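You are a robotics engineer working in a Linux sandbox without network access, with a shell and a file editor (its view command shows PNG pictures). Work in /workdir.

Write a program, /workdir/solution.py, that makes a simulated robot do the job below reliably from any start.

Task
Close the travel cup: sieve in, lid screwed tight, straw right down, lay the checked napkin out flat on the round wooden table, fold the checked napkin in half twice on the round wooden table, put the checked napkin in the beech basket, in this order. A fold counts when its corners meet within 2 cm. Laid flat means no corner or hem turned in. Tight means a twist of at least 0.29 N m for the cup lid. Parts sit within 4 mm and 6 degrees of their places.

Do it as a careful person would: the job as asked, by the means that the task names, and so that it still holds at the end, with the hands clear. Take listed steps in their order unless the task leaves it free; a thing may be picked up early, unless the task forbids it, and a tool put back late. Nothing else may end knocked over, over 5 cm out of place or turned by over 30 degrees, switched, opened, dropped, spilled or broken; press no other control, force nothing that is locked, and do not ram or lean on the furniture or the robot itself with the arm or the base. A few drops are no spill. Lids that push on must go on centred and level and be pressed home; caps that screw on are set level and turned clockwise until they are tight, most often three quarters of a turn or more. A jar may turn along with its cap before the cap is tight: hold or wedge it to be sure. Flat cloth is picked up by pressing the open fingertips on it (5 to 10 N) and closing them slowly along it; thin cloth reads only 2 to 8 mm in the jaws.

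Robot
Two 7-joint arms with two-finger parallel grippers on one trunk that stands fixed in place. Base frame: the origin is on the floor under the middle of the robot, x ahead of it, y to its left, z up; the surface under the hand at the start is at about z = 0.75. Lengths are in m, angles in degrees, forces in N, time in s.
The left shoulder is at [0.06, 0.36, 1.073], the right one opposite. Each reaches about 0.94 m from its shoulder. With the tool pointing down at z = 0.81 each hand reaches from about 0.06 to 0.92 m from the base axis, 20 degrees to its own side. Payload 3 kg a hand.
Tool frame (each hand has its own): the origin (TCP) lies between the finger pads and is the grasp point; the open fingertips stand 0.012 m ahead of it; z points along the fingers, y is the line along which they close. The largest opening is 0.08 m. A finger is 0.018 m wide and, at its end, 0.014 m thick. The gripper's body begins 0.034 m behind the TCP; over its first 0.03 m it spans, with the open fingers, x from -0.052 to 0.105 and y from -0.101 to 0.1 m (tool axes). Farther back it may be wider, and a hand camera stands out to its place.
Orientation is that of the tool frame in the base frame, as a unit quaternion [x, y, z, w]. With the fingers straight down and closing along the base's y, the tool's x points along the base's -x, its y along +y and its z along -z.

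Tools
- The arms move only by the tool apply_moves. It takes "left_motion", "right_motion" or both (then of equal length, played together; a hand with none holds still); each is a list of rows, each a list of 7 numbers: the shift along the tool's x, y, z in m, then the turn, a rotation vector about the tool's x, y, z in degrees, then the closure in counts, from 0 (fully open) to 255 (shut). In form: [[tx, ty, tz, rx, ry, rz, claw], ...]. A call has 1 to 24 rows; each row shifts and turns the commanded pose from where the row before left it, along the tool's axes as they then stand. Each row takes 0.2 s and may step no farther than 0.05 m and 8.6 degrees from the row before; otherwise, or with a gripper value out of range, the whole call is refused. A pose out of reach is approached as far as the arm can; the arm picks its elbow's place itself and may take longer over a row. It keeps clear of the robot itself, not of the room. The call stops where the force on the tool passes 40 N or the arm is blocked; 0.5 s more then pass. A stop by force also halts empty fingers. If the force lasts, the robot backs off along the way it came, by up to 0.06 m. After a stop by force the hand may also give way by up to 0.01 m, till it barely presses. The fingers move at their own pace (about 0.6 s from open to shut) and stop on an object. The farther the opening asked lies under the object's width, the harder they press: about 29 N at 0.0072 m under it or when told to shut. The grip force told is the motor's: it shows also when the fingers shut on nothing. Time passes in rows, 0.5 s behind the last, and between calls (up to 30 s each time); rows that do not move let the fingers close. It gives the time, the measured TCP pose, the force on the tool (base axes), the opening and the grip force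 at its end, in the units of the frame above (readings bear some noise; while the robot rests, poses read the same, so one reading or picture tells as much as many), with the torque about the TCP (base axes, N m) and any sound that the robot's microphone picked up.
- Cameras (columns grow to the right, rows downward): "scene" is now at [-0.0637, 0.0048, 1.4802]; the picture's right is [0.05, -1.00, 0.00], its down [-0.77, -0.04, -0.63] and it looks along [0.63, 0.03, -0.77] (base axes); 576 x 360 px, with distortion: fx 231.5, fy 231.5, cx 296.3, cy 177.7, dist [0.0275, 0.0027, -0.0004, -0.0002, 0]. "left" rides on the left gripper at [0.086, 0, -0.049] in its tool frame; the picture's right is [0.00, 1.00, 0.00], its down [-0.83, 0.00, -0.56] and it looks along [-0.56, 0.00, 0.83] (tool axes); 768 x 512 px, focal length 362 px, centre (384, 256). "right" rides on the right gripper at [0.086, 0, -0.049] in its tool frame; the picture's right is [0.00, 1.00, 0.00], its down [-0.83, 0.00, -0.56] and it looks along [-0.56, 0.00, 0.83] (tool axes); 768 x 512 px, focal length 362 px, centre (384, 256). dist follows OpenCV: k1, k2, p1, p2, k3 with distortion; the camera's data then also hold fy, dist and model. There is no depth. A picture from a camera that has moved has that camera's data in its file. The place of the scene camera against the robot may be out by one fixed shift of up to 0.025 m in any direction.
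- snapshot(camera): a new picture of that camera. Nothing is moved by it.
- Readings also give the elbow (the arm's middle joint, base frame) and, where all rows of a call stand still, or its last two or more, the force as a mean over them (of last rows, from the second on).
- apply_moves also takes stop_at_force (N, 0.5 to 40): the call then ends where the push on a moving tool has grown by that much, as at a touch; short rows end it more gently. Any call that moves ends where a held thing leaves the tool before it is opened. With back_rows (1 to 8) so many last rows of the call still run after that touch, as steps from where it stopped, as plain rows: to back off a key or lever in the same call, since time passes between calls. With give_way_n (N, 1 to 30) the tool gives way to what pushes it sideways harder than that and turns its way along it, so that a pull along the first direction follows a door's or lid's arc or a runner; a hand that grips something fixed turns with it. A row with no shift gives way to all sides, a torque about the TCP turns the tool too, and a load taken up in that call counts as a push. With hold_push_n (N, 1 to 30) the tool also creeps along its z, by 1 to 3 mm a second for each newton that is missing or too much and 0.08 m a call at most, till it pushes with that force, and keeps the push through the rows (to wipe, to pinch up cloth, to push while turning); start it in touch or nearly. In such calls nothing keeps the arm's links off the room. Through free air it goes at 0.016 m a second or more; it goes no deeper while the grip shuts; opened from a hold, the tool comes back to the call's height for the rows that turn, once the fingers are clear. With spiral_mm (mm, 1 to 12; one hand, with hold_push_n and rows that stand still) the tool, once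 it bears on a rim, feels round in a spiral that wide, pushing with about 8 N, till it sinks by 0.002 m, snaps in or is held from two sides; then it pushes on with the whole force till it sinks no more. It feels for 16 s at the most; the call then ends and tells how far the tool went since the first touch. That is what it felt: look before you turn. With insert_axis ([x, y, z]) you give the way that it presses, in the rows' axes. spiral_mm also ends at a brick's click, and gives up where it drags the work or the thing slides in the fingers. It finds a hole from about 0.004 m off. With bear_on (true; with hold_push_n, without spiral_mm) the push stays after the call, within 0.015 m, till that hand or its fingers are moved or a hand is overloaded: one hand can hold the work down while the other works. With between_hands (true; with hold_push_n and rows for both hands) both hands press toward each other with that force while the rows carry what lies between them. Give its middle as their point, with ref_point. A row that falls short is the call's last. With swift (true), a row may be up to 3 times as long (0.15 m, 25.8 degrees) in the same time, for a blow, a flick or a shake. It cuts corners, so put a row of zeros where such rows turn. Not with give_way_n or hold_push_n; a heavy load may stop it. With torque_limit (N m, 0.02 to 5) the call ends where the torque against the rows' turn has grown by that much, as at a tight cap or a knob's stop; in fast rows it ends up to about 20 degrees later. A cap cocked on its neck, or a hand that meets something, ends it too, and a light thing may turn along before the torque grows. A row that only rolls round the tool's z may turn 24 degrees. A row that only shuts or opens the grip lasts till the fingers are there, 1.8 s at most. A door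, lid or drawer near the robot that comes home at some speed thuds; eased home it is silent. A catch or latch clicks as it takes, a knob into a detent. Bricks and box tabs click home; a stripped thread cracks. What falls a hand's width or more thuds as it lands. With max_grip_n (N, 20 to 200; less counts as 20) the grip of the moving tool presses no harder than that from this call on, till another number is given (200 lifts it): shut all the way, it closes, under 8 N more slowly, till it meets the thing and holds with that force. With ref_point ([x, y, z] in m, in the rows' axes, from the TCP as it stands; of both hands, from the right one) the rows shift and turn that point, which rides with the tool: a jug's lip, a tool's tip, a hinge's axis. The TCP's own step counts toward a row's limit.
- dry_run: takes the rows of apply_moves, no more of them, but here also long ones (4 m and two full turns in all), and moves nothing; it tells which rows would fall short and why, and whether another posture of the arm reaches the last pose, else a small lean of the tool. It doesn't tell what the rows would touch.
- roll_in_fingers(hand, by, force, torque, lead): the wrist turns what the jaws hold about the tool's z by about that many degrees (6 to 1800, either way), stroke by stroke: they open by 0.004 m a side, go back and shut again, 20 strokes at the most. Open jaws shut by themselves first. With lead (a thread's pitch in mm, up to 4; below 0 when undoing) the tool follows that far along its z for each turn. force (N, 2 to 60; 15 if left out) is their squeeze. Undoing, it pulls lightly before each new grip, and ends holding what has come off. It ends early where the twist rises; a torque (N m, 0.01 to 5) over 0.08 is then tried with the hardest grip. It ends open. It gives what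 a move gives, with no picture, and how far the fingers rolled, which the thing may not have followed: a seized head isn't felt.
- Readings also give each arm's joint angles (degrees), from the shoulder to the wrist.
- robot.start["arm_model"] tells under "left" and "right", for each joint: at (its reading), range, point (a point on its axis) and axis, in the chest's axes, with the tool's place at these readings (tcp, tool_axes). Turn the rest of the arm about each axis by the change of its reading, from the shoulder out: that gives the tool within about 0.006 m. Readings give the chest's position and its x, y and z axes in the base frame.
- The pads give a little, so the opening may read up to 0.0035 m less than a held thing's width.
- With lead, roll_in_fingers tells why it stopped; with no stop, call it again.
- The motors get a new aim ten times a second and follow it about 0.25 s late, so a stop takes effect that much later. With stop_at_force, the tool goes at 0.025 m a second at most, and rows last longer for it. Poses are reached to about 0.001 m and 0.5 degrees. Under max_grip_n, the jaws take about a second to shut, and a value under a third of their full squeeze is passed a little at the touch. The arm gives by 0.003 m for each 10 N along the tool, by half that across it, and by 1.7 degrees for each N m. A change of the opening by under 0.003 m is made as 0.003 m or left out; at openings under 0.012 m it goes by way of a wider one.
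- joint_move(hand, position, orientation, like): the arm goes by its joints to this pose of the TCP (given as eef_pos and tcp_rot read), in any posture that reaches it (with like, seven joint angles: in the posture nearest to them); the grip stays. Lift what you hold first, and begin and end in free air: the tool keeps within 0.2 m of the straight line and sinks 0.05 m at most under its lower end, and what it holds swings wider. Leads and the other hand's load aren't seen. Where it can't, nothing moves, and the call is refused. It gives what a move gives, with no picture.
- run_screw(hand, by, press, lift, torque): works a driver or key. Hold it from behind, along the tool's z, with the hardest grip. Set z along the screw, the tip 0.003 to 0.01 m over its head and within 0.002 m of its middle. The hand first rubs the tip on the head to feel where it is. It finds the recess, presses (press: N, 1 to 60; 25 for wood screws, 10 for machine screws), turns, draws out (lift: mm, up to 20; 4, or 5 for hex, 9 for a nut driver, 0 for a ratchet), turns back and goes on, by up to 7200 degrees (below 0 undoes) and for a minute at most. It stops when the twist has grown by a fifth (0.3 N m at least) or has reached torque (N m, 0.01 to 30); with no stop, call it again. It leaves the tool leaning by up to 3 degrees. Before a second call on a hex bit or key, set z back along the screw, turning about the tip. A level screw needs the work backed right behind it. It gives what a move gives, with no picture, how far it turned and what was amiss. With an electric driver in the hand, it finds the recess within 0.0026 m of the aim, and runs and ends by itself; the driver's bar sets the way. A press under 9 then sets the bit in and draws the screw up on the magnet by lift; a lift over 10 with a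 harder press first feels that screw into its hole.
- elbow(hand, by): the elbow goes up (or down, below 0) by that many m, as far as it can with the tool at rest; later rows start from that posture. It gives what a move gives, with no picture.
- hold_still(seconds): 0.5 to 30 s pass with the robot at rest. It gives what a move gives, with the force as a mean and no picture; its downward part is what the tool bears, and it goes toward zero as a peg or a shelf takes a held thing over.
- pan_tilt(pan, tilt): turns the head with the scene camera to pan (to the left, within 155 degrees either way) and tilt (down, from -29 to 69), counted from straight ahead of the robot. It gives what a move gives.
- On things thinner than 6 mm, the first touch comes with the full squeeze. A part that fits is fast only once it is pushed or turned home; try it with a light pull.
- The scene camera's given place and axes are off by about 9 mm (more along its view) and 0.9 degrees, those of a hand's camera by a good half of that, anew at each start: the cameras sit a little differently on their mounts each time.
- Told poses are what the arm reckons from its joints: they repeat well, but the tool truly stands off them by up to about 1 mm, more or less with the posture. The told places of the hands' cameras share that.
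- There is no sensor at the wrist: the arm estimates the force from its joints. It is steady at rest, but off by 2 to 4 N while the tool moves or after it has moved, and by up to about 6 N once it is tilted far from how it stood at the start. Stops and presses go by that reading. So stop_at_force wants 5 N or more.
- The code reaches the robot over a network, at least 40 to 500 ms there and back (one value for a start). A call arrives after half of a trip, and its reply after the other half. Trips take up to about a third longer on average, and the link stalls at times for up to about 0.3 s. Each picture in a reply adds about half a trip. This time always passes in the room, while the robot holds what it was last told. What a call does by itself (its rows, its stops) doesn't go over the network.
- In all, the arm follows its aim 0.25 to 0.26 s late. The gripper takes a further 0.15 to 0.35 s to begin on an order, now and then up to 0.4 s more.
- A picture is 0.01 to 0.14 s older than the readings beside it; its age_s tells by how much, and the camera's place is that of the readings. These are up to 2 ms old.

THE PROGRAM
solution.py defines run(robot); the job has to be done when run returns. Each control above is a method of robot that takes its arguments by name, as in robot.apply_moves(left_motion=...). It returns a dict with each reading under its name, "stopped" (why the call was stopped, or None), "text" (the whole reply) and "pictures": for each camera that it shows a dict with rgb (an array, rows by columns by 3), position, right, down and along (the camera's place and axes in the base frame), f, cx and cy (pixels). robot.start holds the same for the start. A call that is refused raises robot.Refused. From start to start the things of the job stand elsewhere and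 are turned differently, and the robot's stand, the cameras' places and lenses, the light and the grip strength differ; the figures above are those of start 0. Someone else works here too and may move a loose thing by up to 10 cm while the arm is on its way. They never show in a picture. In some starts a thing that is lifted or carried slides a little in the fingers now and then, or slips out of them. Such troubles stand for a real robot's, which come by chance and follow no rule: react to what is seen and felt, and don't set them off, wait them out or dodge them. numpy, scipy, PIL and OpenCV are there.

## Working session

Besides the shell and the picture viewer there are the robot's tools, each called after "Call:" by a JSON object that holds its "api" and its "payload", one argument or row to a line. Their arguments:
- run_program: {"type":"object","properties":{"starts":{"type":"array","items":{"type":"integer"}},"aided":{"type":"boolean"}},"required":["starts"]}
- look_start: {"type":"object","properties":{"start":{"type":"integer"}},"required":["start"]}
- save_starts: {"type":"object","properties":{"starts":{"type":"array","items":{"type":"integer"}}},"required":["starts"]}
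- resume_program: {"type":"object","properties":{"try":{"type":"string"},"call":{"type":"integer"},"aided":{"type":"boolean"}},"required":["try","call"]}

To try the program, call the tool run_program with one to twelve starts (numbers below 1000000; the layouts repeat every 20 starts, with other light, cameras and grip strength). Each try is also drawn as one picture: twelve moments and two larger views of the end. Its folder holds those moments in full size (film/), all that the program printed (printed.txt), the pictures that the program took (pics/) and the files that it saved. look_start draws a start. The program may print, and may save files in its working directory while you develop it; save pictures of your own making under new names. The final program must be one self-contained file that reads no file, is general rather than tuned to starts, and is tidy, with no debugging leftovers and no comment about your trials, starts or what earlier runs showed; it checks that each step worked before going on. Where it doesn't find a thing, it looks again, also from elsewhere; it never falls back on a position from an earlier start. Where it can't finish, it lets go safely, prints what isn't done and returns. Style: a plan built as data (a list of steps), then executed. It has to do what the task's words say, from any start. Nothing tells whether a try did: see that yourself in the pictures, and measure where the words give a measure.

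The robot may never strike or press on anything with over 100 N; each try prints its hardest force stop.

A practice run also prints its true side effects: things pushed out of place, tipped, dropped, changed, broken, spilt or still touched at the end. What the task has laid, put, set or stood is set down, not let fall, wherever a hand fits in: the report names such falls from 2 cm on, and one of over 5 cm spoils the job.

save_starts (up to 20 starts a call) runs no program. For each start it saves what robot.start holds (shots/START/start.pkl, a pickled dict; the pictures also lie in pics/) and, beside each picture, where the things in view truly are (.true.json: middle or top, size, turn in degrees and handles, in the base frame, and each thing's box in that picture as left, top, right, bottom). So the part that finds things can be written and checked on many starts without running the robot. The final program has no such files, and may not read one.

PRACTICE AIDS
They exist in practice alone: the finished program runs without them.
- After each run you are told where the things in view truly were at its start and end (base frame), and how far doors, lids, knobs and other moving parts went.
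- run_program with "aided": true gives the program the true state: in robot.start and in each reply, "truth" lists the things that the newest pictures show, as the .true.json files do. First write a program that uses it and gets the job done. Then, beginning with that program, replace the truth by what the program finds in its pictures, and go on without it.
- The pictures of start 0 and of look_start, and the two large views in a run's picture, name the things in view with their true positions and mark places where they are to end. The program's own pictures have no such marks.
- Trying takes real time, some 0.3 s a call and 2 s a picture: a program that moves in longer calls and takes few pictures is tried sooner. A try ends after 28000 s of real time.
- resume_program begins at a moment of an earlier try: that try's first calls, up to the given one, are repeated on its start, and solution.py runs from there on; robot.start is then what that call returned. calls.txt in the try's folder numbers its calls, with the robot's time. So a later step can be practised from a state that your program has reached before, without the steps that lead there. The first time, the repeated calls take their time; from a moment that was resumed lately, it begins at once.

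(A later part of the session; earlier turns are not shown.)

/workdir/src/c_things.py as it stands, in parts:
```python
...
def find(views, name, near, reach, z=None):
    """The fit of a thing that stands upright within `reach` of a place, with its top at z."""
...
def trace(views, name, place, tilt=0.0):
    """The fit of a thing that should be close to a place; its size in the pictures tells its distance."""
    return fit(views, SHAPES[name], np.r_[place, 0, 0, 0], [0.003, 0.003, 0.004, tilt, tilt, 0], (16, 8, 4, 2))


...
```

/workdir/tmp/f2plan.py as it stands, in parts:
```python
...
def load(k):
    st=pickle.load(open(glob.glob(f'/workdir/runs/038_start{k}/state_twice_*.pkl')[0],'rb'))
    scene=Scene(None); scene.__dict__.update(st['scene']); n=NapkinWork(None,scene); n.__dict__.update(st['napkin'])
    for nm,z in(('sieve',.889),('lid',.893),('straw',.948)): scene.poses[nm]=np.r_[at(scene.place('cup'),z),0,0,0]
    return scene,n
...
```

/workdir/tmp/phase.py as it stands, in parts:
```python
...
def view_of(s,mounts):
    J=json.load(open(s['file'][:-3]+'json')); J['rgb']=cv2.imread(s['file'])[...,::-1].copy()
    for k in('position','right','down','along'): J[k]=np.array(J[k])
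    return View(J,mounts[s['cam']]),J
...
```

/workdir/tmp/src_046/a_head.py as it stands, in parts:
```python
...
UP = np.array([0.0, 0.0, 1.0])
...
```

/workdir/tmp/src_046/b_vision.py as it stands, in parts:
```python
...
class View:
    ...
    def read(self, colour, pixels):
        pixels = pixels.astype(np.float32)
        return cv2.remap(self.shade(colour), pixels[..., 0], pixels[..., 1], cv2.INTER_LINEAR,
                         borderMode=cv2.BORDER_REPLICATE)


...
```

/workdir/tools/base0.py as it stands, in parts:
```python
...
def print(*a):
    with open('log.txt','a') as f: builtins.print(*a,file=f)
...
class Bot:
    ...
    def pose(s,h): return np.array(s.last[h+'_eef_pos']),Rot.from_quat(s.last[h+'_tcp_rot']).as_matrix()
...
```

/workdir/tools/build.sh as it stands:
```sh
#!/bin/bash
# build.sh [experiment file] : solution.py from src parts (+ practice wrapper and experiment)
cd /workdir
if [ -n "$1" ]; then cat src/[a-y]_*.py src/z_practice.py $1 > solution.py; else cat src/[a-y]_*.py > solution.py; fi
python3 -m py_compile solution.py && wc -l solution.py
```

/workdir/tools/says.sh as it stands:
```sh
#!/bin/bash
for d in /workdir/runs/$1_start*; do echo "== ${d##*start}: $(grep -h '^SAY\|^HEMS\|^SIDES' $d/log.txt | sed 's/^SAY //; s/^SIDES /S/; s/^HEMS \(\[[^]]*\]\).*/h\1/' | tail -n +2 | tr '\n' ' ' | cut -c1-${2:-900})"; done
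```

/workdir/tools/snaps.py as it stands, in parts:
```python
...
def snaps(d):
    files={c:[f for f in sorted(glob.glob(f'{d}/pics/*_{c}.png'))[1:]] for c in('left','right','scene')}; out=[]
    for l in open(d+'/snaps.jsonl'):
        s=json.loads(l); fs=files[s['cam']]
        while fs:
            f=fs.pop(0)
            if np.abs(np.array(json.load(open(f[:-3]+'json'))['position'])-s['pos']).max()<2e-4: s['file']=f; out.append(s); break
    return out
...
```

```bash
cd /workdir && cat tmp/base.py; tools/build.sh >/dev/null; python3 - <<'E'
exec(open('/workdir/tmp/base.py').read())
ims=[]
for d in('047_start301','047_start310'):
    d='/workdir/runs/'+d; S=snaps(d); M=pickle.load(open(glob.glob(d+'/state_flat*')[0],'rb'))['scene']['mounts']
    for s in [s for s in S if s['tag'].startswith('seat')][:12]:
        v,J=view_of(s,M); Tt={x['name'].split()[-1]:np.array(x.get('centre',[0,0,0])) for x in s['truth']}
        if 'sieve' not in Tt or Tt['sieve'][2]<.9: continue
        p,su=trace([v],'sieve',np.array(s['right_eef_pos'])-0.003*UP,1.5); f=find([v],'cup',Tt['cup'],.15)
        print(d[-3:],s['call'],su.round(2),np.round((p[:3]-Tt['sieve'])*1000,1),p[3:5].round(1),f.support.round(2),np.round((f.pose[:2]-Tt['cup'][:2])*1000,1))
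        if (d[-3:],s['call']) in (('301',40),('301',47)) or (d[-3:]=='310' and len(ims)<4): ims.append(cv2.imread(s['file']))
cv2.imwrite('tmp/m.png',np.vstack([np.hstack(ims[:2]),np.hstack(ims[2:4])]))
E
```

```text
exec(open('/workdir/tmp/chk1.py').read().split("def o"+"ne")[0])
mm=lambda v:str(np.round(np.array(v,float)*1000,1).tolist()).replace(' ','')
301 40 [0.91] [-1.7  3.3 17.9] [1.  0.8] [0.96] [-0.2  1.1]
301 44 [0.8] [-3.4  2.4 19.8] [ -8.2 -12.2] [0.86] [0.4 0.5]
301 47 [0.81] [-0.   0.7 19.6] [ 0.4 -0. ] [0.49] [-118.6  139.8]
301 49 [0.93] [-1.   1.7 19.3] [0.7 0.3] [0.36] [-182.1    0.1]
301 51 [0.86] [-0.8  0.6 20. ] [0.5 0.1] [0.29] [-158.3   -6.6]
301 53 [0.93] [-1.2  1.2 18.8] [0.7 0.3] [0.3] [-183.3   -0.6]
301 55 [0.89] [-0.3  1.4 19.5] [0.6 0.2] [0.41] [-139.   157.6]
301 57 [0.95] [-1.1  1.5 18.9] [0.7 0.3] [0.33] [-183.9   -0.7]
301 59 [0.92] [-0.6  1.5 19.4] [0.6 0.2] [0.46] [-139.4  154.5]
301 61 [0.97] [-1.2  1.5 18.7] [0.8 0.4] [0.3] [-183.7   -0.8]
301 74 [0.82] [-0.6  1.5 19.2] [0.1 0.1] [0.98] [-0.1  1. ]
310 40 [0.24] [ 4.3 -5.1 29.5] [ 8.  -1.8] [1.] [0.1 0.5]
310 42 [0.39] [ 2.9 -3.7 26.7] [-3.5 -1.8] [1.] [0.2 0.8]
310 44 [0.31] [ 7.7 -5.6 30.4] [ 0.7 -0.8] [1.] [-0.1  0.6]
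310 46 [0.36] [ 3.5 -4.  27.3] [-3.8 -1.3] [1.] [0.2 0.4]
310 48 [0.31] [ 8.  -5.9 31.1] [-0.2 -2.9] [1.] [-0.2  0.5]
310 50 [0.39] [ 3.2 -4.2 27.3] [-3.7 -1.5] [1.] [0.1 0.7]
310 52 [0.31] [ 9.6 -6.8 31.6] [-0.9 -4.7] [1.] [0.1 0.4]
310 54 [0.36] [ 3.5 -4.2 27.2] [-4.  -0.4] [1.] [0.1 0.5]
310 56 [0.29] [ 8.1 -5.8 31.2] [ 0.  -3.9] [1.] [-0.2  0.6]
310 58 [0.37] [ 3.  -3.6 26.6] [-3.6 -1.5] [1.] [0.1 0.5]
310 71 [0.9] [-0.2  1.5 19.1] [0.2 0.6] [1.] [0.2 0.6]
```

View /workdir/tmp/m.png

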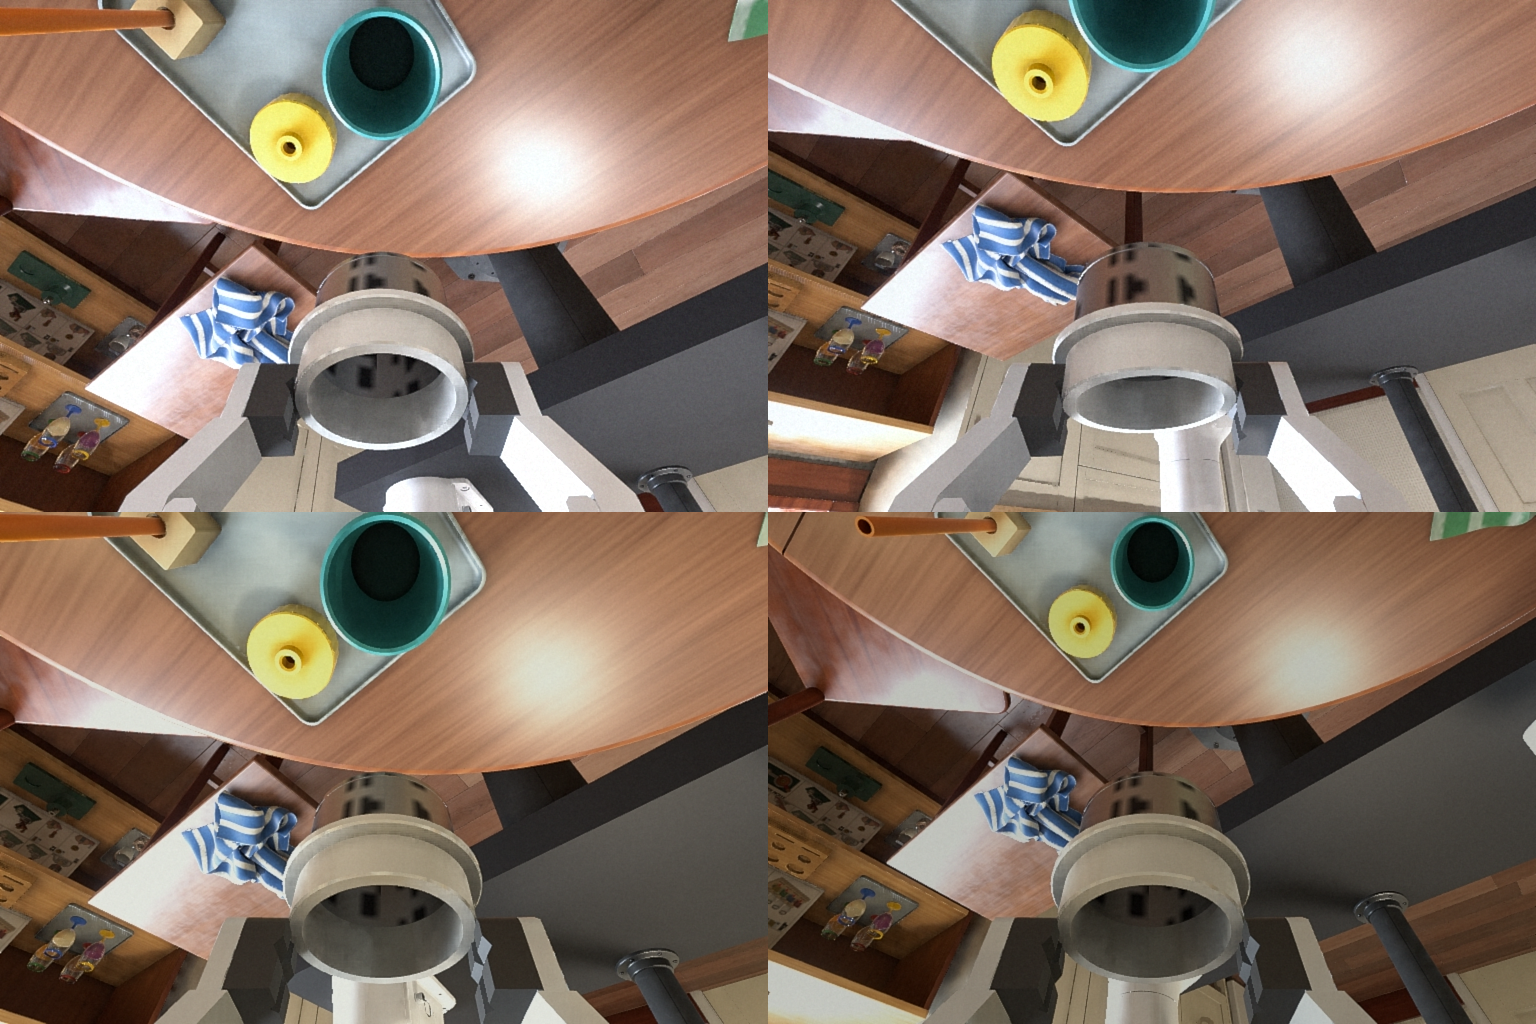

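```bash
cd /workdir && tools/build.sh tmp/x47.py && timeout 500 python3 tools/smoke.py 5 2>&1 | grep -v NEAR | tail; grep SAY tmp/dry/log.txt | tail -8
```

```text
2098 solution.py

robot time 253 cpu 28
SAY 5
SAY l [73]
SAY r [74]
SAY d [97,-10]
SAY flap,stag [75,0] psi 0.5
SAY d [74,-14]
SAY undone 0 t 253
```

Call:
{"api": "run_program", "payload": {
  "starts": [405,425,415,410,400,401,406,409,411,413,414,416],
  "aided": true
}}

```text
start 405: the program ran to its end; ended at 673 s after 347 calls; force stops 1, the hardest at 40 N; side effects: none; picture: runs/050_start405/film.png
truly, at the start (base frame, m): travel cup middle [0.661, -0.191, 0.814], turned -90.0 degrees; pip sieve middle [0.758, -0.193, 0.773], turned -90.0 degrees; drinking straw middle [0.761, -0.106, 0.849], turned -90.0 degrees; cup lid middle [0.661, -0.104, 0.774], turned -90.0 degrees; checked napkin middle [0.598, -0.429, 0.767], its own corners [[0.7, -0.37, 0.752], [0.692, -0.46, 0.751], [0.613, -0.584, 0.751], [0.507, -0.389, 0.752]], 32% lying open; round wooden table top [0.883, -0.431, 0.75], turned -90.0 degrees; beech basket inside top [0.701, -0.706, 0.755], turned -90.0 degrees; cup tray middle [0.706, -0.151, 0.772], turned -90.0 degrees
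truly, at the end (base frame, m): travel cup middle [0.665, -0.181, 0.814], turned -94.0 degrees; drinking straw middle [0.665, -0.18, 0.853], turned -90.0 degrees; cup lid middle [0.665, -0.181, 0.883], turned 0.0 degrees; checked napkin middle [0.519, -0.343, 0.752], its own corners [[0.608, -0.417, 0.752], [0.607, -0.41, 0.759], [0.603, -0.411, 0.757], [0.604, -0.415, 0.751]], 27% lying open; round wooden table top [0.883, -0.431, 0.75], turned -90.0 degrees; beech basket inside top [0.701, -0.706, 0.755], turned -90.0 degrees; cup tray middle [0.706, -0.151, 0.772], turned -90.0 degrees

start 425: the program ran to its end; ended at 646 s after 309 calls; force stops 2, the hardest at 40 N; side effects: none; picture: runs/050_start425/film.png
truly, at the start (base frame, m): travel cup middle [0.661, -0.191, 0.814], turned -90.0 degrees; pip sieve middle [0.758, -0.193, 0.773], turned -90.0 degrees; drinking straw middle [0.761, -0.106, 0.849], turned -90.0 degrees; cup lid middle [0.661, -0.104, 0.774], turned -90.0 degrees; checked napkin middle [0.598, -0.429, 0.767], its own corners [[0.7, -0.37, 0.752], [0.692, -0.46, 0.751], [0.613, -0.584, 0.751], [0.507, -0.389, 0.752]], 32% lying open; round wooden table top [0.883, -0.431, 0.75], turned -90.0 degrees; beech basket inside top [0.701, -0.706, 0.755], turned -90.0 degrees; cup tray middle [0.706, -0.151, 0.772], turned -90.0 degrees
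truly, at the end (base frame, m): travel cup middle [0.657, -0.202, 0.814], turned -90.0 degrees; drinking straw middle [0.657, -0.202, 0.853], turned -90.0 degrees; cup lid middle [0.657, -0.202, 0.883], turned 0.0 degrees; checked napkin middle [0.685, -0.708, 0.757], its own corners [[0.615, -0.795, 0.757], [0.618, -0.791, 0.758], [0.62, -0.787, 0.759], [0.615, -0.796, 0.756]], 26% lying open; round wooden table top [0.883, -0.431, 0.75], turned -90.0 degrees; beech basket inside top [0.701, -0.706, 0.755], turned -90.0 degrees; beech basket middle [0.701, -0.706, 0.77], turned -90.0 degrees; cup tray middle [0.706, -0.151, 0.772], turned -90.0 degrees

start 415: the program ran to its end; ended at 648 s after 330 calls; force stops 0; side effects: none; picture: runs/050_start415/film.png
truly, at the start (base frame, m): travel cup middle [0.711, -0.141, 0.814], turned -90.0 degrees; pip sieve middle [0.808, -0.143, 0.773], turned -90.0 degrees; drinking straw middle [0.811, -0.056, 0.849], turned -90.0 degrees; cup lid middle [0.711, -0.054, 0.774], turned -90.0 degrees; checked napkin middle [0.648, -0.379, 0.767], its own corners [[0.75, -0.32, 0.752], [0.742, -0.41, 0.751], [0.663, -0.534, 0.751], [0.557, -0.339, 0.752]], 32% lying open; round wooden table top [0.933, -0.381, 0.75], turned -90.0 degrees; beech basket inside top [0.751, -0.656, 0.755], turned -90.0 degrees
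truly, at the end (base frame, m): travel cup middle [0.711, -0.152, 0.814], turned -98.0 degrees; drinking straw middle [0.711, -0.152, 0.853], turned -90.0 degrees; cup lid middle [0.711, -0.152, 0.883], turned -9.0 degrees; checked napkin middle [0.739, -0.66, 0.757], its own corners [[0.668, -0.743, 0.757], [0.667, -0.742, 0.757], [0.67, -0.738, 0.759], [0.668, -0.741, 0.756]], 26% lying open; round wooden table top [0.933, -0.381, 0.75], turned -90.0 degrees; beech basket inside top [0.751, -0.656, 0.755], turned -90.0 degrees; beech basket middle [0.751, -0.656, 0.77], turned -90.0 degrees; cup tray middle [0.756, -0.101, 0.772], turned -90.0 degrees

start 410: the program ran to its end; ended at 959 s after 426 calls; force stops 18, the hardest at 43 N; side effects: none; picture: runs/050_start410/film.png
truly, at the start (base frame, m): travel cup middle [0.511, -0.041, 0.814], turned -90.0 degrees; pip sieve middle [0.608, -0.043, 0.773], turned -90.0 degrees; drinking straw middle [0.611, 0.044, 0.849], turned -90.0 degrees; cup lid middle [0.511, 0.046, 0.774], turned -90.0 degrees; checked napkin middle [0.448, -0.279, 0.767], its own corners [[0.55, -0.22, 0.752], [0.542, -0.31, 0.751], [0.463, -0.434, 0.751], [0.357, -0.239, 0.752]], 32% lying open; round wooden table top [0.733, -0.281, 0.75], turned -90.0 degrees; beech basket inside top [0.551, -0.556, 0.755], turned -90.0 degrees; cup tray middle [0.556, -0.001, 0.772], turned -90.0 degrees
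truly, at the end (base frame, m): travel cup middle [0.511, -0.043, 0.814], turned -92.0 degrees; drinking straw middle [0.51, -0.042, 0.853], turned -90.0 degrees; cup lid middle [0.511, -0.043, 0.883], turned -3.0 degrees; checked napkin middle [0.535, -0.558, 0.757], its own corners [[0.465, -0.642, 0.757], [0.464, -0.638, 0.759], [0.464, -0.634, 0.765], [0.465, -0.64, 0.756]], 26% lying open; round wooden table top [0.733, -0.281, 0.75], turned -90.0 degrees; beech basket inside top [0.551, -0.556, 0.755], turned -90.0 degrees; beech basket middle [0.551, -0.556, 0.77], turned -90.0 degrees; cup tray middle [0.556, -0.001, 0.772], turned -90.0 degrees

start 400: the program ran to its end; ended at 570 s after 283 calls; force stops 0; side effects: none; picture: runs/050_start400/film.png
truly, at the start (base frame, m): travel cup middle [0.611, -0.141, 0.814], turned -90.0 degrees; pip sieve middle [0.708, -0.143, 0.773], turned -90.0 degrees; drinking straw middle [0.711, -0.056, 0.849], turned -90.0 degrees; cup lid middle [0.611, -0.054, 0.774], turned -90.0 degrees; checked napkin middle [0.548, -0.379, 0.767], its own corners [[0.65, -0.32, 0.752], [0.642, -0.41, 0.751], [0.563, -0.534, 0.751], [0.457, -0.339, 0.752]], 32% lying open; round wooden table top [0.833, -0.381, 0.75], turned -90.0 degrees; beech basket inside top [0.651, -0.656, 0.755], turned -90.0 degrees; cup tray middle [0.656, -0.101, 0.772], turned -90.0 degrees
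truly, at the end (base frame, m): travel cup middle [0.613, -0.139, 0.814], turned -90.0 degrees; drinking straw middle [0.612, -0.139, 0.853], turned -90.0 degrees; cup lid middle [0.613, -0.139, 0.883], turned 9.0 degrees; checked napkin middle [0.638, -0.663, 0.757], its own corners [[0.557, -0.738, 0.756], [0.563, -0.745, 0.756], [0.565, -0.74, 0.758], [0.557, -0.733, 0.756]], 27% lying open; round wooden table top [0.833, -0.381, 0.75], turned -90.0 degrees; beech basket inside top [0.651, -0.656, 0.755], turned -90.0 degrees; beech basket middle [0.651, -0.656, 0.77], turned -90.0 degrees; cup tray middle [0.656, -0.101, 0.772], turned -90.0 degrees

start 401: the program ran to its end; ended at 580 s after 281 calls; force stops 0; side effects: none; picture: runs/050_start401/film.png
truly, at the start (base frame, m): travel cup middle [0.661, -0.041, 0.814], turned -90.0 degrees; pip sieve middle [0.758, -0.043, 0.773], turned -90.0 degrees; drinking straw middle [0.761, 0.044, 0.849], turned -90.0 degrees; cup lid middle [0.661, 0.046, 0.774], turned -90.0 degrees; checked napkin middle [0.598, -0.279, 0.767], its own corners [[0.7, -0.22, 0.752], [0.692, -0.31, 0.751], [0.613, -0.434, 0.751], [0.507, -0.239, 0.752]], 32% lying open; round wooden table top [0.883, -0.281, 0.75], turned -90.0 degrees; beech basket inside top [0.701, -0.556, 0.755], turned -90.0 degrees
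truly, at the end (base frame, m): travel cup middle [0.656, -0.053, 0.814], turned -91.0 degrees; drinking straw middle [0.655, -0.053, 0.853], turned -90.0 degrees; cup lid middle [0.656, -0.053, 0.883], turned 14.0 degrees; checked napkin middle [0.687, -0.562, 0.757], its own corners [[0.615, -0.645, 0.757], [0.611, -0.641, 0.757], [0.615, -0.636, 0.758], [0.615, -0.642, 0.756]], 27% lying open; round wooden table top [0.883, -0.281, 0.75], turned -90.0 degrees; beech basket inside top [0.701, -0.556, 0.755], turned -90.0 degrees; beech basket middle [0.701, -0.556, 0.77], turned -90.0 degrees; cup tray middle [0.706, -0.001, 0.772], turned -90.0 degrees

start 406: the program ran to its end; ended at 680 s after 327 calls; force stops 2, the hardest at 40 N; side effects: none; picture: runs/050_start406/film.png
truly, at the start (base frame, m): travel cup middle [0.611, -0.141, 0.814], turned -90.0 degrees; pip sieve middle [0.708, -0.143, 0.773], turned -90.0 degrees; drinking straw middle [0.711, -0.056, 0.849], turned -90.0 degrees; cup lid middle [0.611, -0.054, 0.774], turned -90.0 degrees; checked napkin middle [0.548, -0.379, 0.767], its own corners [[0.65, -0.32, 0.752], [0.642, -0.41, 0.751], [0.563, -0.534, 0.751], [0.457, -0.339, 0.752]], 32% lying open; round wooden table top [0.833, -0.381, 0.75], turned -90.0 degrees; beech basket inside top [0.651, -0.656, 0.755], turned -90.0 degrees; cup tray middle [0.656, -0.101, 0.772], turned -90.0 degrees
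truly, at the end (base frame, m): travel cup middle [0.612, -0.143, 0.814], turned -93.0 degrees; drinking straw middle [0.611, -0.143, 0.853], turned -90.0 degrees; cup lid middle [0.612, -0.143, 0.883], turned -3.0 degrees; checked napkin middle [0.641, -0.666, 0.757], its own corners [[0.567, -0.748, 0.756], [0.565, -0.742, 0.757], [0.57, -0.737, 0.759], [0.569, -0.746, 0.756]], 25% lying open; round wooden table top [0.833, -0.381, 0.75], turned -90.0 degrees; beech basket inside top [0.651, -0.656, 0.755], turned -90.0 degrees; beech basket middle [0.651, -0.656, 0.77], turned -90.0 degrees; cup tray middle [0.656, -0.101, 0.772], turned -90.0 degrees

start 409: the program ran to its end; ended at 545 s after 256 calls; force stops 0; side effects: none; picture: runs/050_start409/film.png
truly, at the start (base frame, m): travel cup middle [0.661, -0.091, 0.814], turned -90.0 degrees; pip sieve middle [0.758, -0.093, 0.773], turned -90.0 degrees; drinking straw middle [0.761, -0.006, 0.849], turned -90.0 degrees; cup lid middle [0.661, -0.004, 0.774], turned -90.0 degrees; checked napkin middle [0.598, -0.329, 0.767], its own corners [[0.7, -0.27, 0.752], [0.692, -0.36, 0.751], [0.613, -0.484, 0.751], [0.507, -0.289, 0.752]], 32% lying open; round wooden table top [0.883, -0.331, 0.75], turned -90.0 degrees; beech basket inside top [0.701, -0.606, 0.755], turned -90.0 degrees; cup tray middle [0.706, -0.051, 0.772], turned -90.0 degrees
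truly, at the end (base frame, m): travel cup middle [0.66, -0.091, 0.814], turned -90.0 degrees; drinking straw middle [0.66, -0.091, 0.853], turned -90.0 degrees; cup lid middle [0.66, -0.091, 0.883], turned 6.0 degrees; checked napkin middle [0.611, -0.307, 0.752], its own corners [[0.686, -0.38, 0.752], [0.712, -0.374, 0.757], [0.709, -0.367, 0.755], [0.682, -0.377, 0.751]], 28% lying open; round wooden table top [0.883, -0.331, 0.75], turned -90.0 degrees; beech basket inside top [0.701, -0.606, 0.755], turned -90.0 degrees; cup tray middle [0.706, -0.051, 0.772], turned -90.0 degrees; beech basket middle [0.701, -0.606, 0.77], turned -90.0 degrees

start 411: the program ran to its end; ended at 610 s after 312 calls; force stops 0; side effects: none; picture: runs/050_start411/film.png
truly, at the start (base frame, m): travel cup middle [0.611, -0.091, 0.814], turned -90.0 degrees; pip sieve middle [0.708, -0.093, 0.773], turned -90.0 degrees; drinking straw middle [0.711, -0.006, 0.849], turned -90.0 degrees; cup lid middle [0.611, -0.004, 0.774], turned -90.0 degrees; checked napkin middle [0.548, -0.329, 0.767], its own corners [[0.65, -0.27, 0.752], [0.642, -0.36, 0.751], [0.563, -0.484, 0.751], [0.457, -0.289, 0.752]], 32% lying open; round wooden table top [0.833, -0.331, 0.75], turned -90.0 degrees; beech basket inside top [0.651, -0.606, 0.755], turned -90.0 degrees; cup tray middle [0.656, -0.051, 0.772], turned -90.0 degrees
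truly, at the end (base frame, m): travel cup middle [0.611, -0.095, 0.814], turned -92.0 degrees; drinking straw middle [0.612, -0.094, 0.853], turned -90.0 degrees; cup lid middle [0.611, -0.095, 0.883], turned -2.0 degrees; checked napkin middle [0.639, -0.612, 0.757], its own corners [[0.565, -0.693, 0.757], [0.565, -0.692, 0.758], [0.568, -0.686, 0.759], [0.566, -0.692, 0.756]], 27% lying open; round wooden table top [0.833, -0.331, 0.75], turned -90.0 degrees; beech basket inside top [0.651, -0.606, 0.755], turned -90.0 degrees; beech basket middle [0.651, -0.606, 0.77], turned -90.0 degrees; cup tray middle [0.656, -0.051, 0.772], turned -90.0 degrees

start 413: the program ran to its end; ended at 526 s after 243 calls; force stops 0; side effects: none; picture: runs/050_start413/film.png
truly, at the start (base frame, m): travel cup middle [0.661, -0.091, 0.814], turned -90.0 degrees; pip sieve middle [0.758, -0.093, 0.773], turned -90.0 degrees; drinking straw middle [0.761, -0.006, 0.849], turned -90.0 degrees; cup lid middle [0.661, -0.004, 0.774], turned -90.0 degrees; checked napkin middle [0.598, -0.329, 0.767], its own corners [[0.7, -0.27, 0.752], [0.692, -0.36, 0.751], [0.613, -0.484, 0.751], [0.507, -0.289, 0.752]], 32% lying open; round wooden table top [0.883, -0.331, 0.75], turned -90.0 degrees; beech basket inside top [0.701, -0.606, 0.755], turned -90.0 degrees; cup tray middle [0.706, -0.051, 0.772], turned -90.0 degrees
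truly, at the end (base frame, m): travel cup middle [0.666, -0.077, 0.814], turned -88.0 degrees; drinking straw middle [0.666, -0.077, 0.853], turned -90.0 degrees; checked napkin middle [0.593, -0.315, 0.754], its own corners [[0.672, -0.394, 0.751], [0.605, -0.393, 0.764], [0.595, -0.381, 0.763], [0.669, -0.389, 0.751]], 24% lying open; round wooden table top [0.883, -0.331, 0.75], turned -90.0 degrees; beech basket inside top [0.701, -0.606, 0.755], turned -90.0 degrees; cup tray middle [0.706, -0.051, 0.772], turned -90.0 degrees; beech basket middle [0.701, -0.606, 0.77], turned -90.0 degrees

start 414: the program ran to its end; ended at 599 s after 280 calls; force stops 2, the hardest at 40 N; side effects: none; picture: runs/050_start414/film.png
truly, at the start (base frame, m): travel cup middle [0.611, -0.141, 0.814], turned -90.0 degrees; pip sieve middle [0.708, -0.143, 0.773], turned -90.0 degrees; drinking straw middle [0.711, -0.056, 0.849], turned -90.0 degrees; cup lid middle [0.611, -0.054, 0.774], turned -90.0 degrees; checked napkin middle [0.548, -0.379, 0.767], its own corners [[0.65, -0.32, 0.752], [0.642, -0.41, 0.751], [0.563, -0.534, 0.751], [0.457, -0.339, 0.752]], 32% lying open; round wooden table top [0.833, -0.381, 0.75], turned -90.0 degrees; beech basket inside top [0.651, -0.656, 0.755], turned -90.0 degrees; cup tray middle [0.656, -0.101, 0.772], turned -90.0 degrees; beech basket middle [0.651, -0.656, 0.77], turned -90.0 degrees
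truly, at the end (base frame, m): travel cup middle [0.612, -0.14, 0.814], turned -90.0 degrees; drinking straw middle [0.612, -0.14, 0.853], turned -90.0 degrees; cup lid middle [0.612, -0.14, 0.883], turned 9.0 degrees; checked napkin middle [0.636, -0.662, 0.757], its own corners [[0.563, -0.744, 0.756], [0.563, -0.743, 0.757], [0.563, -0.739, 0.759], [0.565, -0.742, 0.756]], 26% lying open; round wooden table top [0.833, -0.381, 0.75], turned -90.0 degrees; beech basket inside top [0.651, -0.656, 0.755], turned -90.0 degrees; beech basket middle [0.651, -0.656, 0.77], turned -90.0 degrees; cup tray middle [0.656, -0.101, 0.772], turned -90.0 degrees

start 416: the program ran to its end; ended at 778 s after 353 calls; force stops 2, the hardest at 40 N; side effects: none; picture: runs/050_start416/film.png
truly, at the start (base frame, m): travel cup middle [0.611, -0.141, 0.814], turned -90.0 degrees; pip sieve middle [0.708, -0.143, 0.773], turned -90.0 degrees; drinking straw middle [0.711, -0.056, 0.849], turned -90.0 degrees; cup lid middle [0.611, -0.054, 0.774], turned -90.0 degrees; checked napkin middle [0.548, -0.379, 0.767], its own corners [[0.65, -0.32, 0.752], [0.642, -0.41, 0.751], [0.563, -0.534, 0.751], [0.457, -0.339, 0.752]], 32% lying open; round wooden table top [0.833, -0.381, 0.75], turned -90.0 degrees; beech basket inside top [0.651, -0.656, 0.755], turned -90.0 degrees; cup tray middle [0.656, -0.101, 0.772], turned -90.0 degrees
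truly, at the end (base frame, m): travel cup middle [0.614, -0.141, 0.814], turned -93.0 degrees; drinking straw middle [0.613, -0.141, 0.853], turned -90.0 degrees; cup lid middle [0.614, -0.141, 0.883], turned -3.0 degrees; checked napkin middle [0.638, -0.664, 0.757], its own corners [[0.569, -0.748, 0.756], [0.565, -0.745, 0.757], [0.568, -0.74, 0.758], [0.571, -0.748, 0.756]], 26% lying open; round wooden table top [0.833, -0.381, 0.75], turned -90.0 degrees; beech basket inside top [0.651, -0.656, 0.755], turned -90.0 degrees; beech basket middle [0.651, -0.656, 0.77], turned -90.0 degrees; cup tray middle [0.656, -0.101, 0.772], turned -90.0 degrees
```

```bash
cd /workdir; tools/says.sh 050 1200 | sed 's/ h\[[-0-9,]*\]//g'
```

```text
== 400: twist 0.52 FLAT 0.98 [556,-368] F1 [[-9,-15],[-6,-9]] F1 [[-9,-15],[-6,-9]] S[170,343,167,333] 50 l [67] r [66] d [109,3] flap,stag [61,0] psi 2.4 d [52,-16] d [58,-14] F2 19 [10,-5,0],[19,0,0],[16,1,1] 0.768 [597,-415] F2 19 [10,-5,0],[19,0,0],[16,1,1] 0.768 [597,-415] S[167,173,170,170] 25 IN 13 [0,-5,0],[6,-12,0],[8,-7,2] 0.768 [557,-733] IN 13 [0,-5,0],[6,-12,0],[8,-7,2] 0.768 [557,-733] S[170,173,168,168] 25 undone 0 t 570 
== 401: twist 0.52 FLAT 0.98 [563,-368] F1 [[-7,-6],[-4,-9]] F1 [[-7,-6],[-4,-9]] S[171,342,169,335] 50 l [67] r [67] d [96,-7] flap,stag [67,0] psi -0.2 d [68,-12] F2 11 [4,-5,0],[2,-11,0],[-1,-8,2] 0.762 [600,-409] F2 11 [4,-5,0],[2,-11,0],[-1,-8,2] 0.762 [600,-409] S[175,174,170,174] 25 IN 9 [0,-3,1],[-4,1,1],[0,6,2] 0.767 [565,-742] IN 9 [0,-3,1],[-4,1,1],[0,6,2] 0.767 [565,-742] S[164,168,169,167] 25 undone 0 t 580 
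== 405: Could not put the sieve in: the sieve does not go onto the cup Could not put the sieve in: the sieve has moved twist 0.51 FLAT 0.98 [543,-365] F1 [[-3,-5],[-5,-9]] F1 [[-3,-5],[-5,-9]] S[172,342,173,333] 50 l [71] r [51] d [101,-2] flap,stag [50,-23] psi 3.1 d [51,-13] F2 10 [4,-2,1],[3,5,8],[-1,4,6] 0.762 [554,-365] F2 10 [4,-2,1],[3,5,8],[-1,4,6] 0.762 [554,-365] S[171,182,168,166] 25 Could not even out the napkin's second fold: it does not look right F2 10 [4,-2,1],[3,5,8],[-1,4,6] 0.762 [554,-365] S[170,182,170,166] 25 Could not even out the napkin's second fold: it does not look right undone 3 t 673 
== 406: twist 0.77 FLAT 0.98 [562,-368] F1 [[-8,-5],[-4,-9]] F1 [[-8,-5],[-4,-9]] S[170,342,169,334] 50 l [69] r [66] d [97,-13] flap,stag [66,0] psi -0.6 d [68,-14] F2 9 [4,-8,0],[2,-8,1],[-1,-6,2] 0.761 [598,-427] F2 9 [4,-8,0],[2,-8,1],[-1,-6,2] 0.761 [598,-427] S[170,169,170,170] 25 IN 12 [-2,-2,0],[-4,4,1],[1,9,3] 0.767 [569,-746] IN 12 [-2,-2,0],[-4,4,1],[1,9,3] 0.767 [569,-746] S[164,167,169,168] 25 undone 0 t 680 
== 409: twist 0.5 FLAT 0.98 [560,-365] F1 [[-6,-7],[-5,-7]] F1 [[-6,-7],[-5,-7]] S[169,340,168,331] 50 l [45] r [67] d [102,-10] flap,stag [64,23] psi -0.3 d [75,-12] d [72,-15] d [72,-12] F2 31 [4,-3,1],[30,3,6],[27,10,4] 0.764 [632,-427] F2 31 [4,-3,1],[30,3,6],[27,10,4] 0.764 [632,-427] S[164,181,172,182] 27 Could not even out the napkin's second fold: it does not look right F2 31 [4,-3,1],[30,3,6],[27,10,4] 0.764 [632,-427] S[164,181,172,182] 27 Could not even out the napkin's second fold: it does not look right undone 3 t 545 
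== 410: twist 0.55 FLAT 0.98 [562,-370] Could not fold the napkin once: a move was stopped: stopped in row 1 (right hand): the force on the tool passed its limit at 40 N (the readings are from after the stop) FLAT 0.94 [552,-369] Could not lay the napkin out flat: a move was stopped: stopped in row 4 (right hand): the force on the tool passed its limit at 40 N (the readings are from after the stop) Could not lay the napkin out flat: a move was stopped: stopped in row 4 (right hand): the force on the tool passed its limit at 40 N (the readings are from after the stop) FLAT 0.98 [565,-369] Could not lay the napkin out flat: it does not look right FLAT 0.97 [559,-370] F1 [[-5,-6],[-8,-9]] F1 [[-5,-6],[-8,-9]] S[172,340,170,335] 50 l [67] r [67] d [99,-8] flap,stag [67,0] psi 0.1 d [68,-13] F2 8 [5,-3,0],[3,-6,3],[-2,-4,4] 0.76 [823,-410] F2 8 [5,-3,0],[3,-6,3],[-2,-4,4] 0.76 [823,-410] S[174,172,163,176] 25 IN 11 [0,-2,1],[-1,2,3],[-1,6,9] 0.767 [565,-740] IN 11 [0,-2,1],[-1,2,3],[-1,6,9] 0.767 [565,-740] S[163,166,170,167] 25 undone 0 t 958 
== 411: twist 0.68 FLAT 0.98 [564,-368] F1 [[-9,-3],[-4,-5]] F1 [[-9,-3],[-4,-5]] S[170,338,169,336] 50 l [66] r [65] d [99,-11] flap,stag [65,0] psi 0.2 d [65,-14] F2 12 [3,-7,0],[4,-11,1],[-1,-8,2] 0.761 [597,-420] F2 12 [3,-7,0],[4,-11,1],[-1,-8,2] 0.761 [597,-420] S[172,170,169,174] 25 IN 8 [-1,-1,1],[-1,0,2],[2,6,3] 0.768 [566,-742] IN 8 [-1,-1,1],[-1,0,2],[2,6,3] 0.768 [566,-742] S[162,166,169,167] 25 undone 0 t 609 
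== 413: twist 0.61 FLAT 0.97 [563,-368] F1 [[-6,-6],[-5,-9]] F1 [[-6,-6],[-5,-9]] S[172,342,169,336] 50 l [45] r [67] d [93,-29] flap,stag [68,26] psi -4.3 d [66,-13] Could not fold the napkin twice: the left hand fell short of its place Could not even out the napkin's first fold: the left hand fell short of its place Could not even out the napkin's first fold: the left hand fell short of its place undone 5 t 526 
== 414: twist 0.53 FLAT 0.96 [570,-368] F1 [[-4,-7],[-4,-10]] F1 [[-4,-7],[-4,-10]] S[171,344,169,333] 50 l [63] r [67] d [98,-6] flap,stag [65,0] psi 0.5 d [67,-12] F2 7 [4,-3,0],[6,-4,1],[0,-4,2] 0.759 [596,-426] F2 7 [4,-3,0],[6,-4,1],[0,-4,2] 0.759 [596,-426] S[172,172,170,172] 25 IN 6 [-2,-2,0],[-2,-1,1],[-2,3,3] 0.767 [565,-742] IN 6 [-2,-2,0],[-2,-1,1],[-2,3,3] 0.767 [565,-742] S[164,167,169,168] 25 undone 0 t 599 
== 415: twist 0.56 FLAT 0.98 [542,-367] F1 [[-4,-5],[-4,-10]] F1 [[-4,-5],[-4,-10]] S[170,343,169,334] 50 l [68] r [66] d [96,-14] flap,stag [66,0] psi -0.7 d [68,-12] F2 5 [3,-2,1],[2,-5,1],[0,-3,2] 0.762 [557,-388] F2 5 [3,-2,1],[2,-5,1],[0,-3,2] 0.762 [557,-388] S[171,172,169,172] 25 IN 6 [0,-2,1],[-1,-1,1],[2,3,3] 0.766 [568,-741] IN 6 [0,-2,1],[-1,-1,1],[2,3,3] 0.766 [568,-741] S[164,167,169,168] 25 undone 0 t 648 
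== 416: Could not put the sieve in: the sieve has moved twist 0.71 FLAT 0.97 [564,-369] F1 [[-8,-7],[-4,-9]] F1 [[-8,-7],[-4,-9]] S[170,343,169,331] 50 l [63] r [67] d [95,-22] flap,stag [67,0] psi -2.8 d [67,-12] F2 13 [4,-8,0],[2,-13,1],[0,-11,2] 0.761 [597,-434] F2 13 [4,-8,0],[2,-13,1],[0,-11,2] 0.761 [597,-434] S[174,169,169,172] 25 IN 9 [-2,0,0],[-6,3,1],[-3,8,2] 0.768 [571,-748] IN 9 [-2,0,0],[-6,3,1],[-3,8,2] 0.768 [571,-748] S[166,166,170,168] 25 undone 0 t 777 
== 425: twist 0.53 FLAT 0.97 [548,-367] F1 [[-4,-4],[-2,-9]] F1 [[-4,-4],[-2,-9]] S[171,342,169,330] 50 l [69] r [67] d [95,-14] flap,stag [67,0] psi -0.4 d [67,-11] F2 5 [1,-2,1],[1,-1,2],[-3,0,3] 0.76 [531,-389] F2 5 [1,-2,1],[1,-1,2],[-3,0,3] 0.76 [531,-389] S[167,169,171,170] 25 IN 11 [0,1,1],[3,5,2],[5,9,3] 0.77 [565,-746] IN 11 [0,1,1],[3,5,2],[5,9,3] 0.77 [565,-746] S[165,165,169,167] 25 undone 0 t 645 
```

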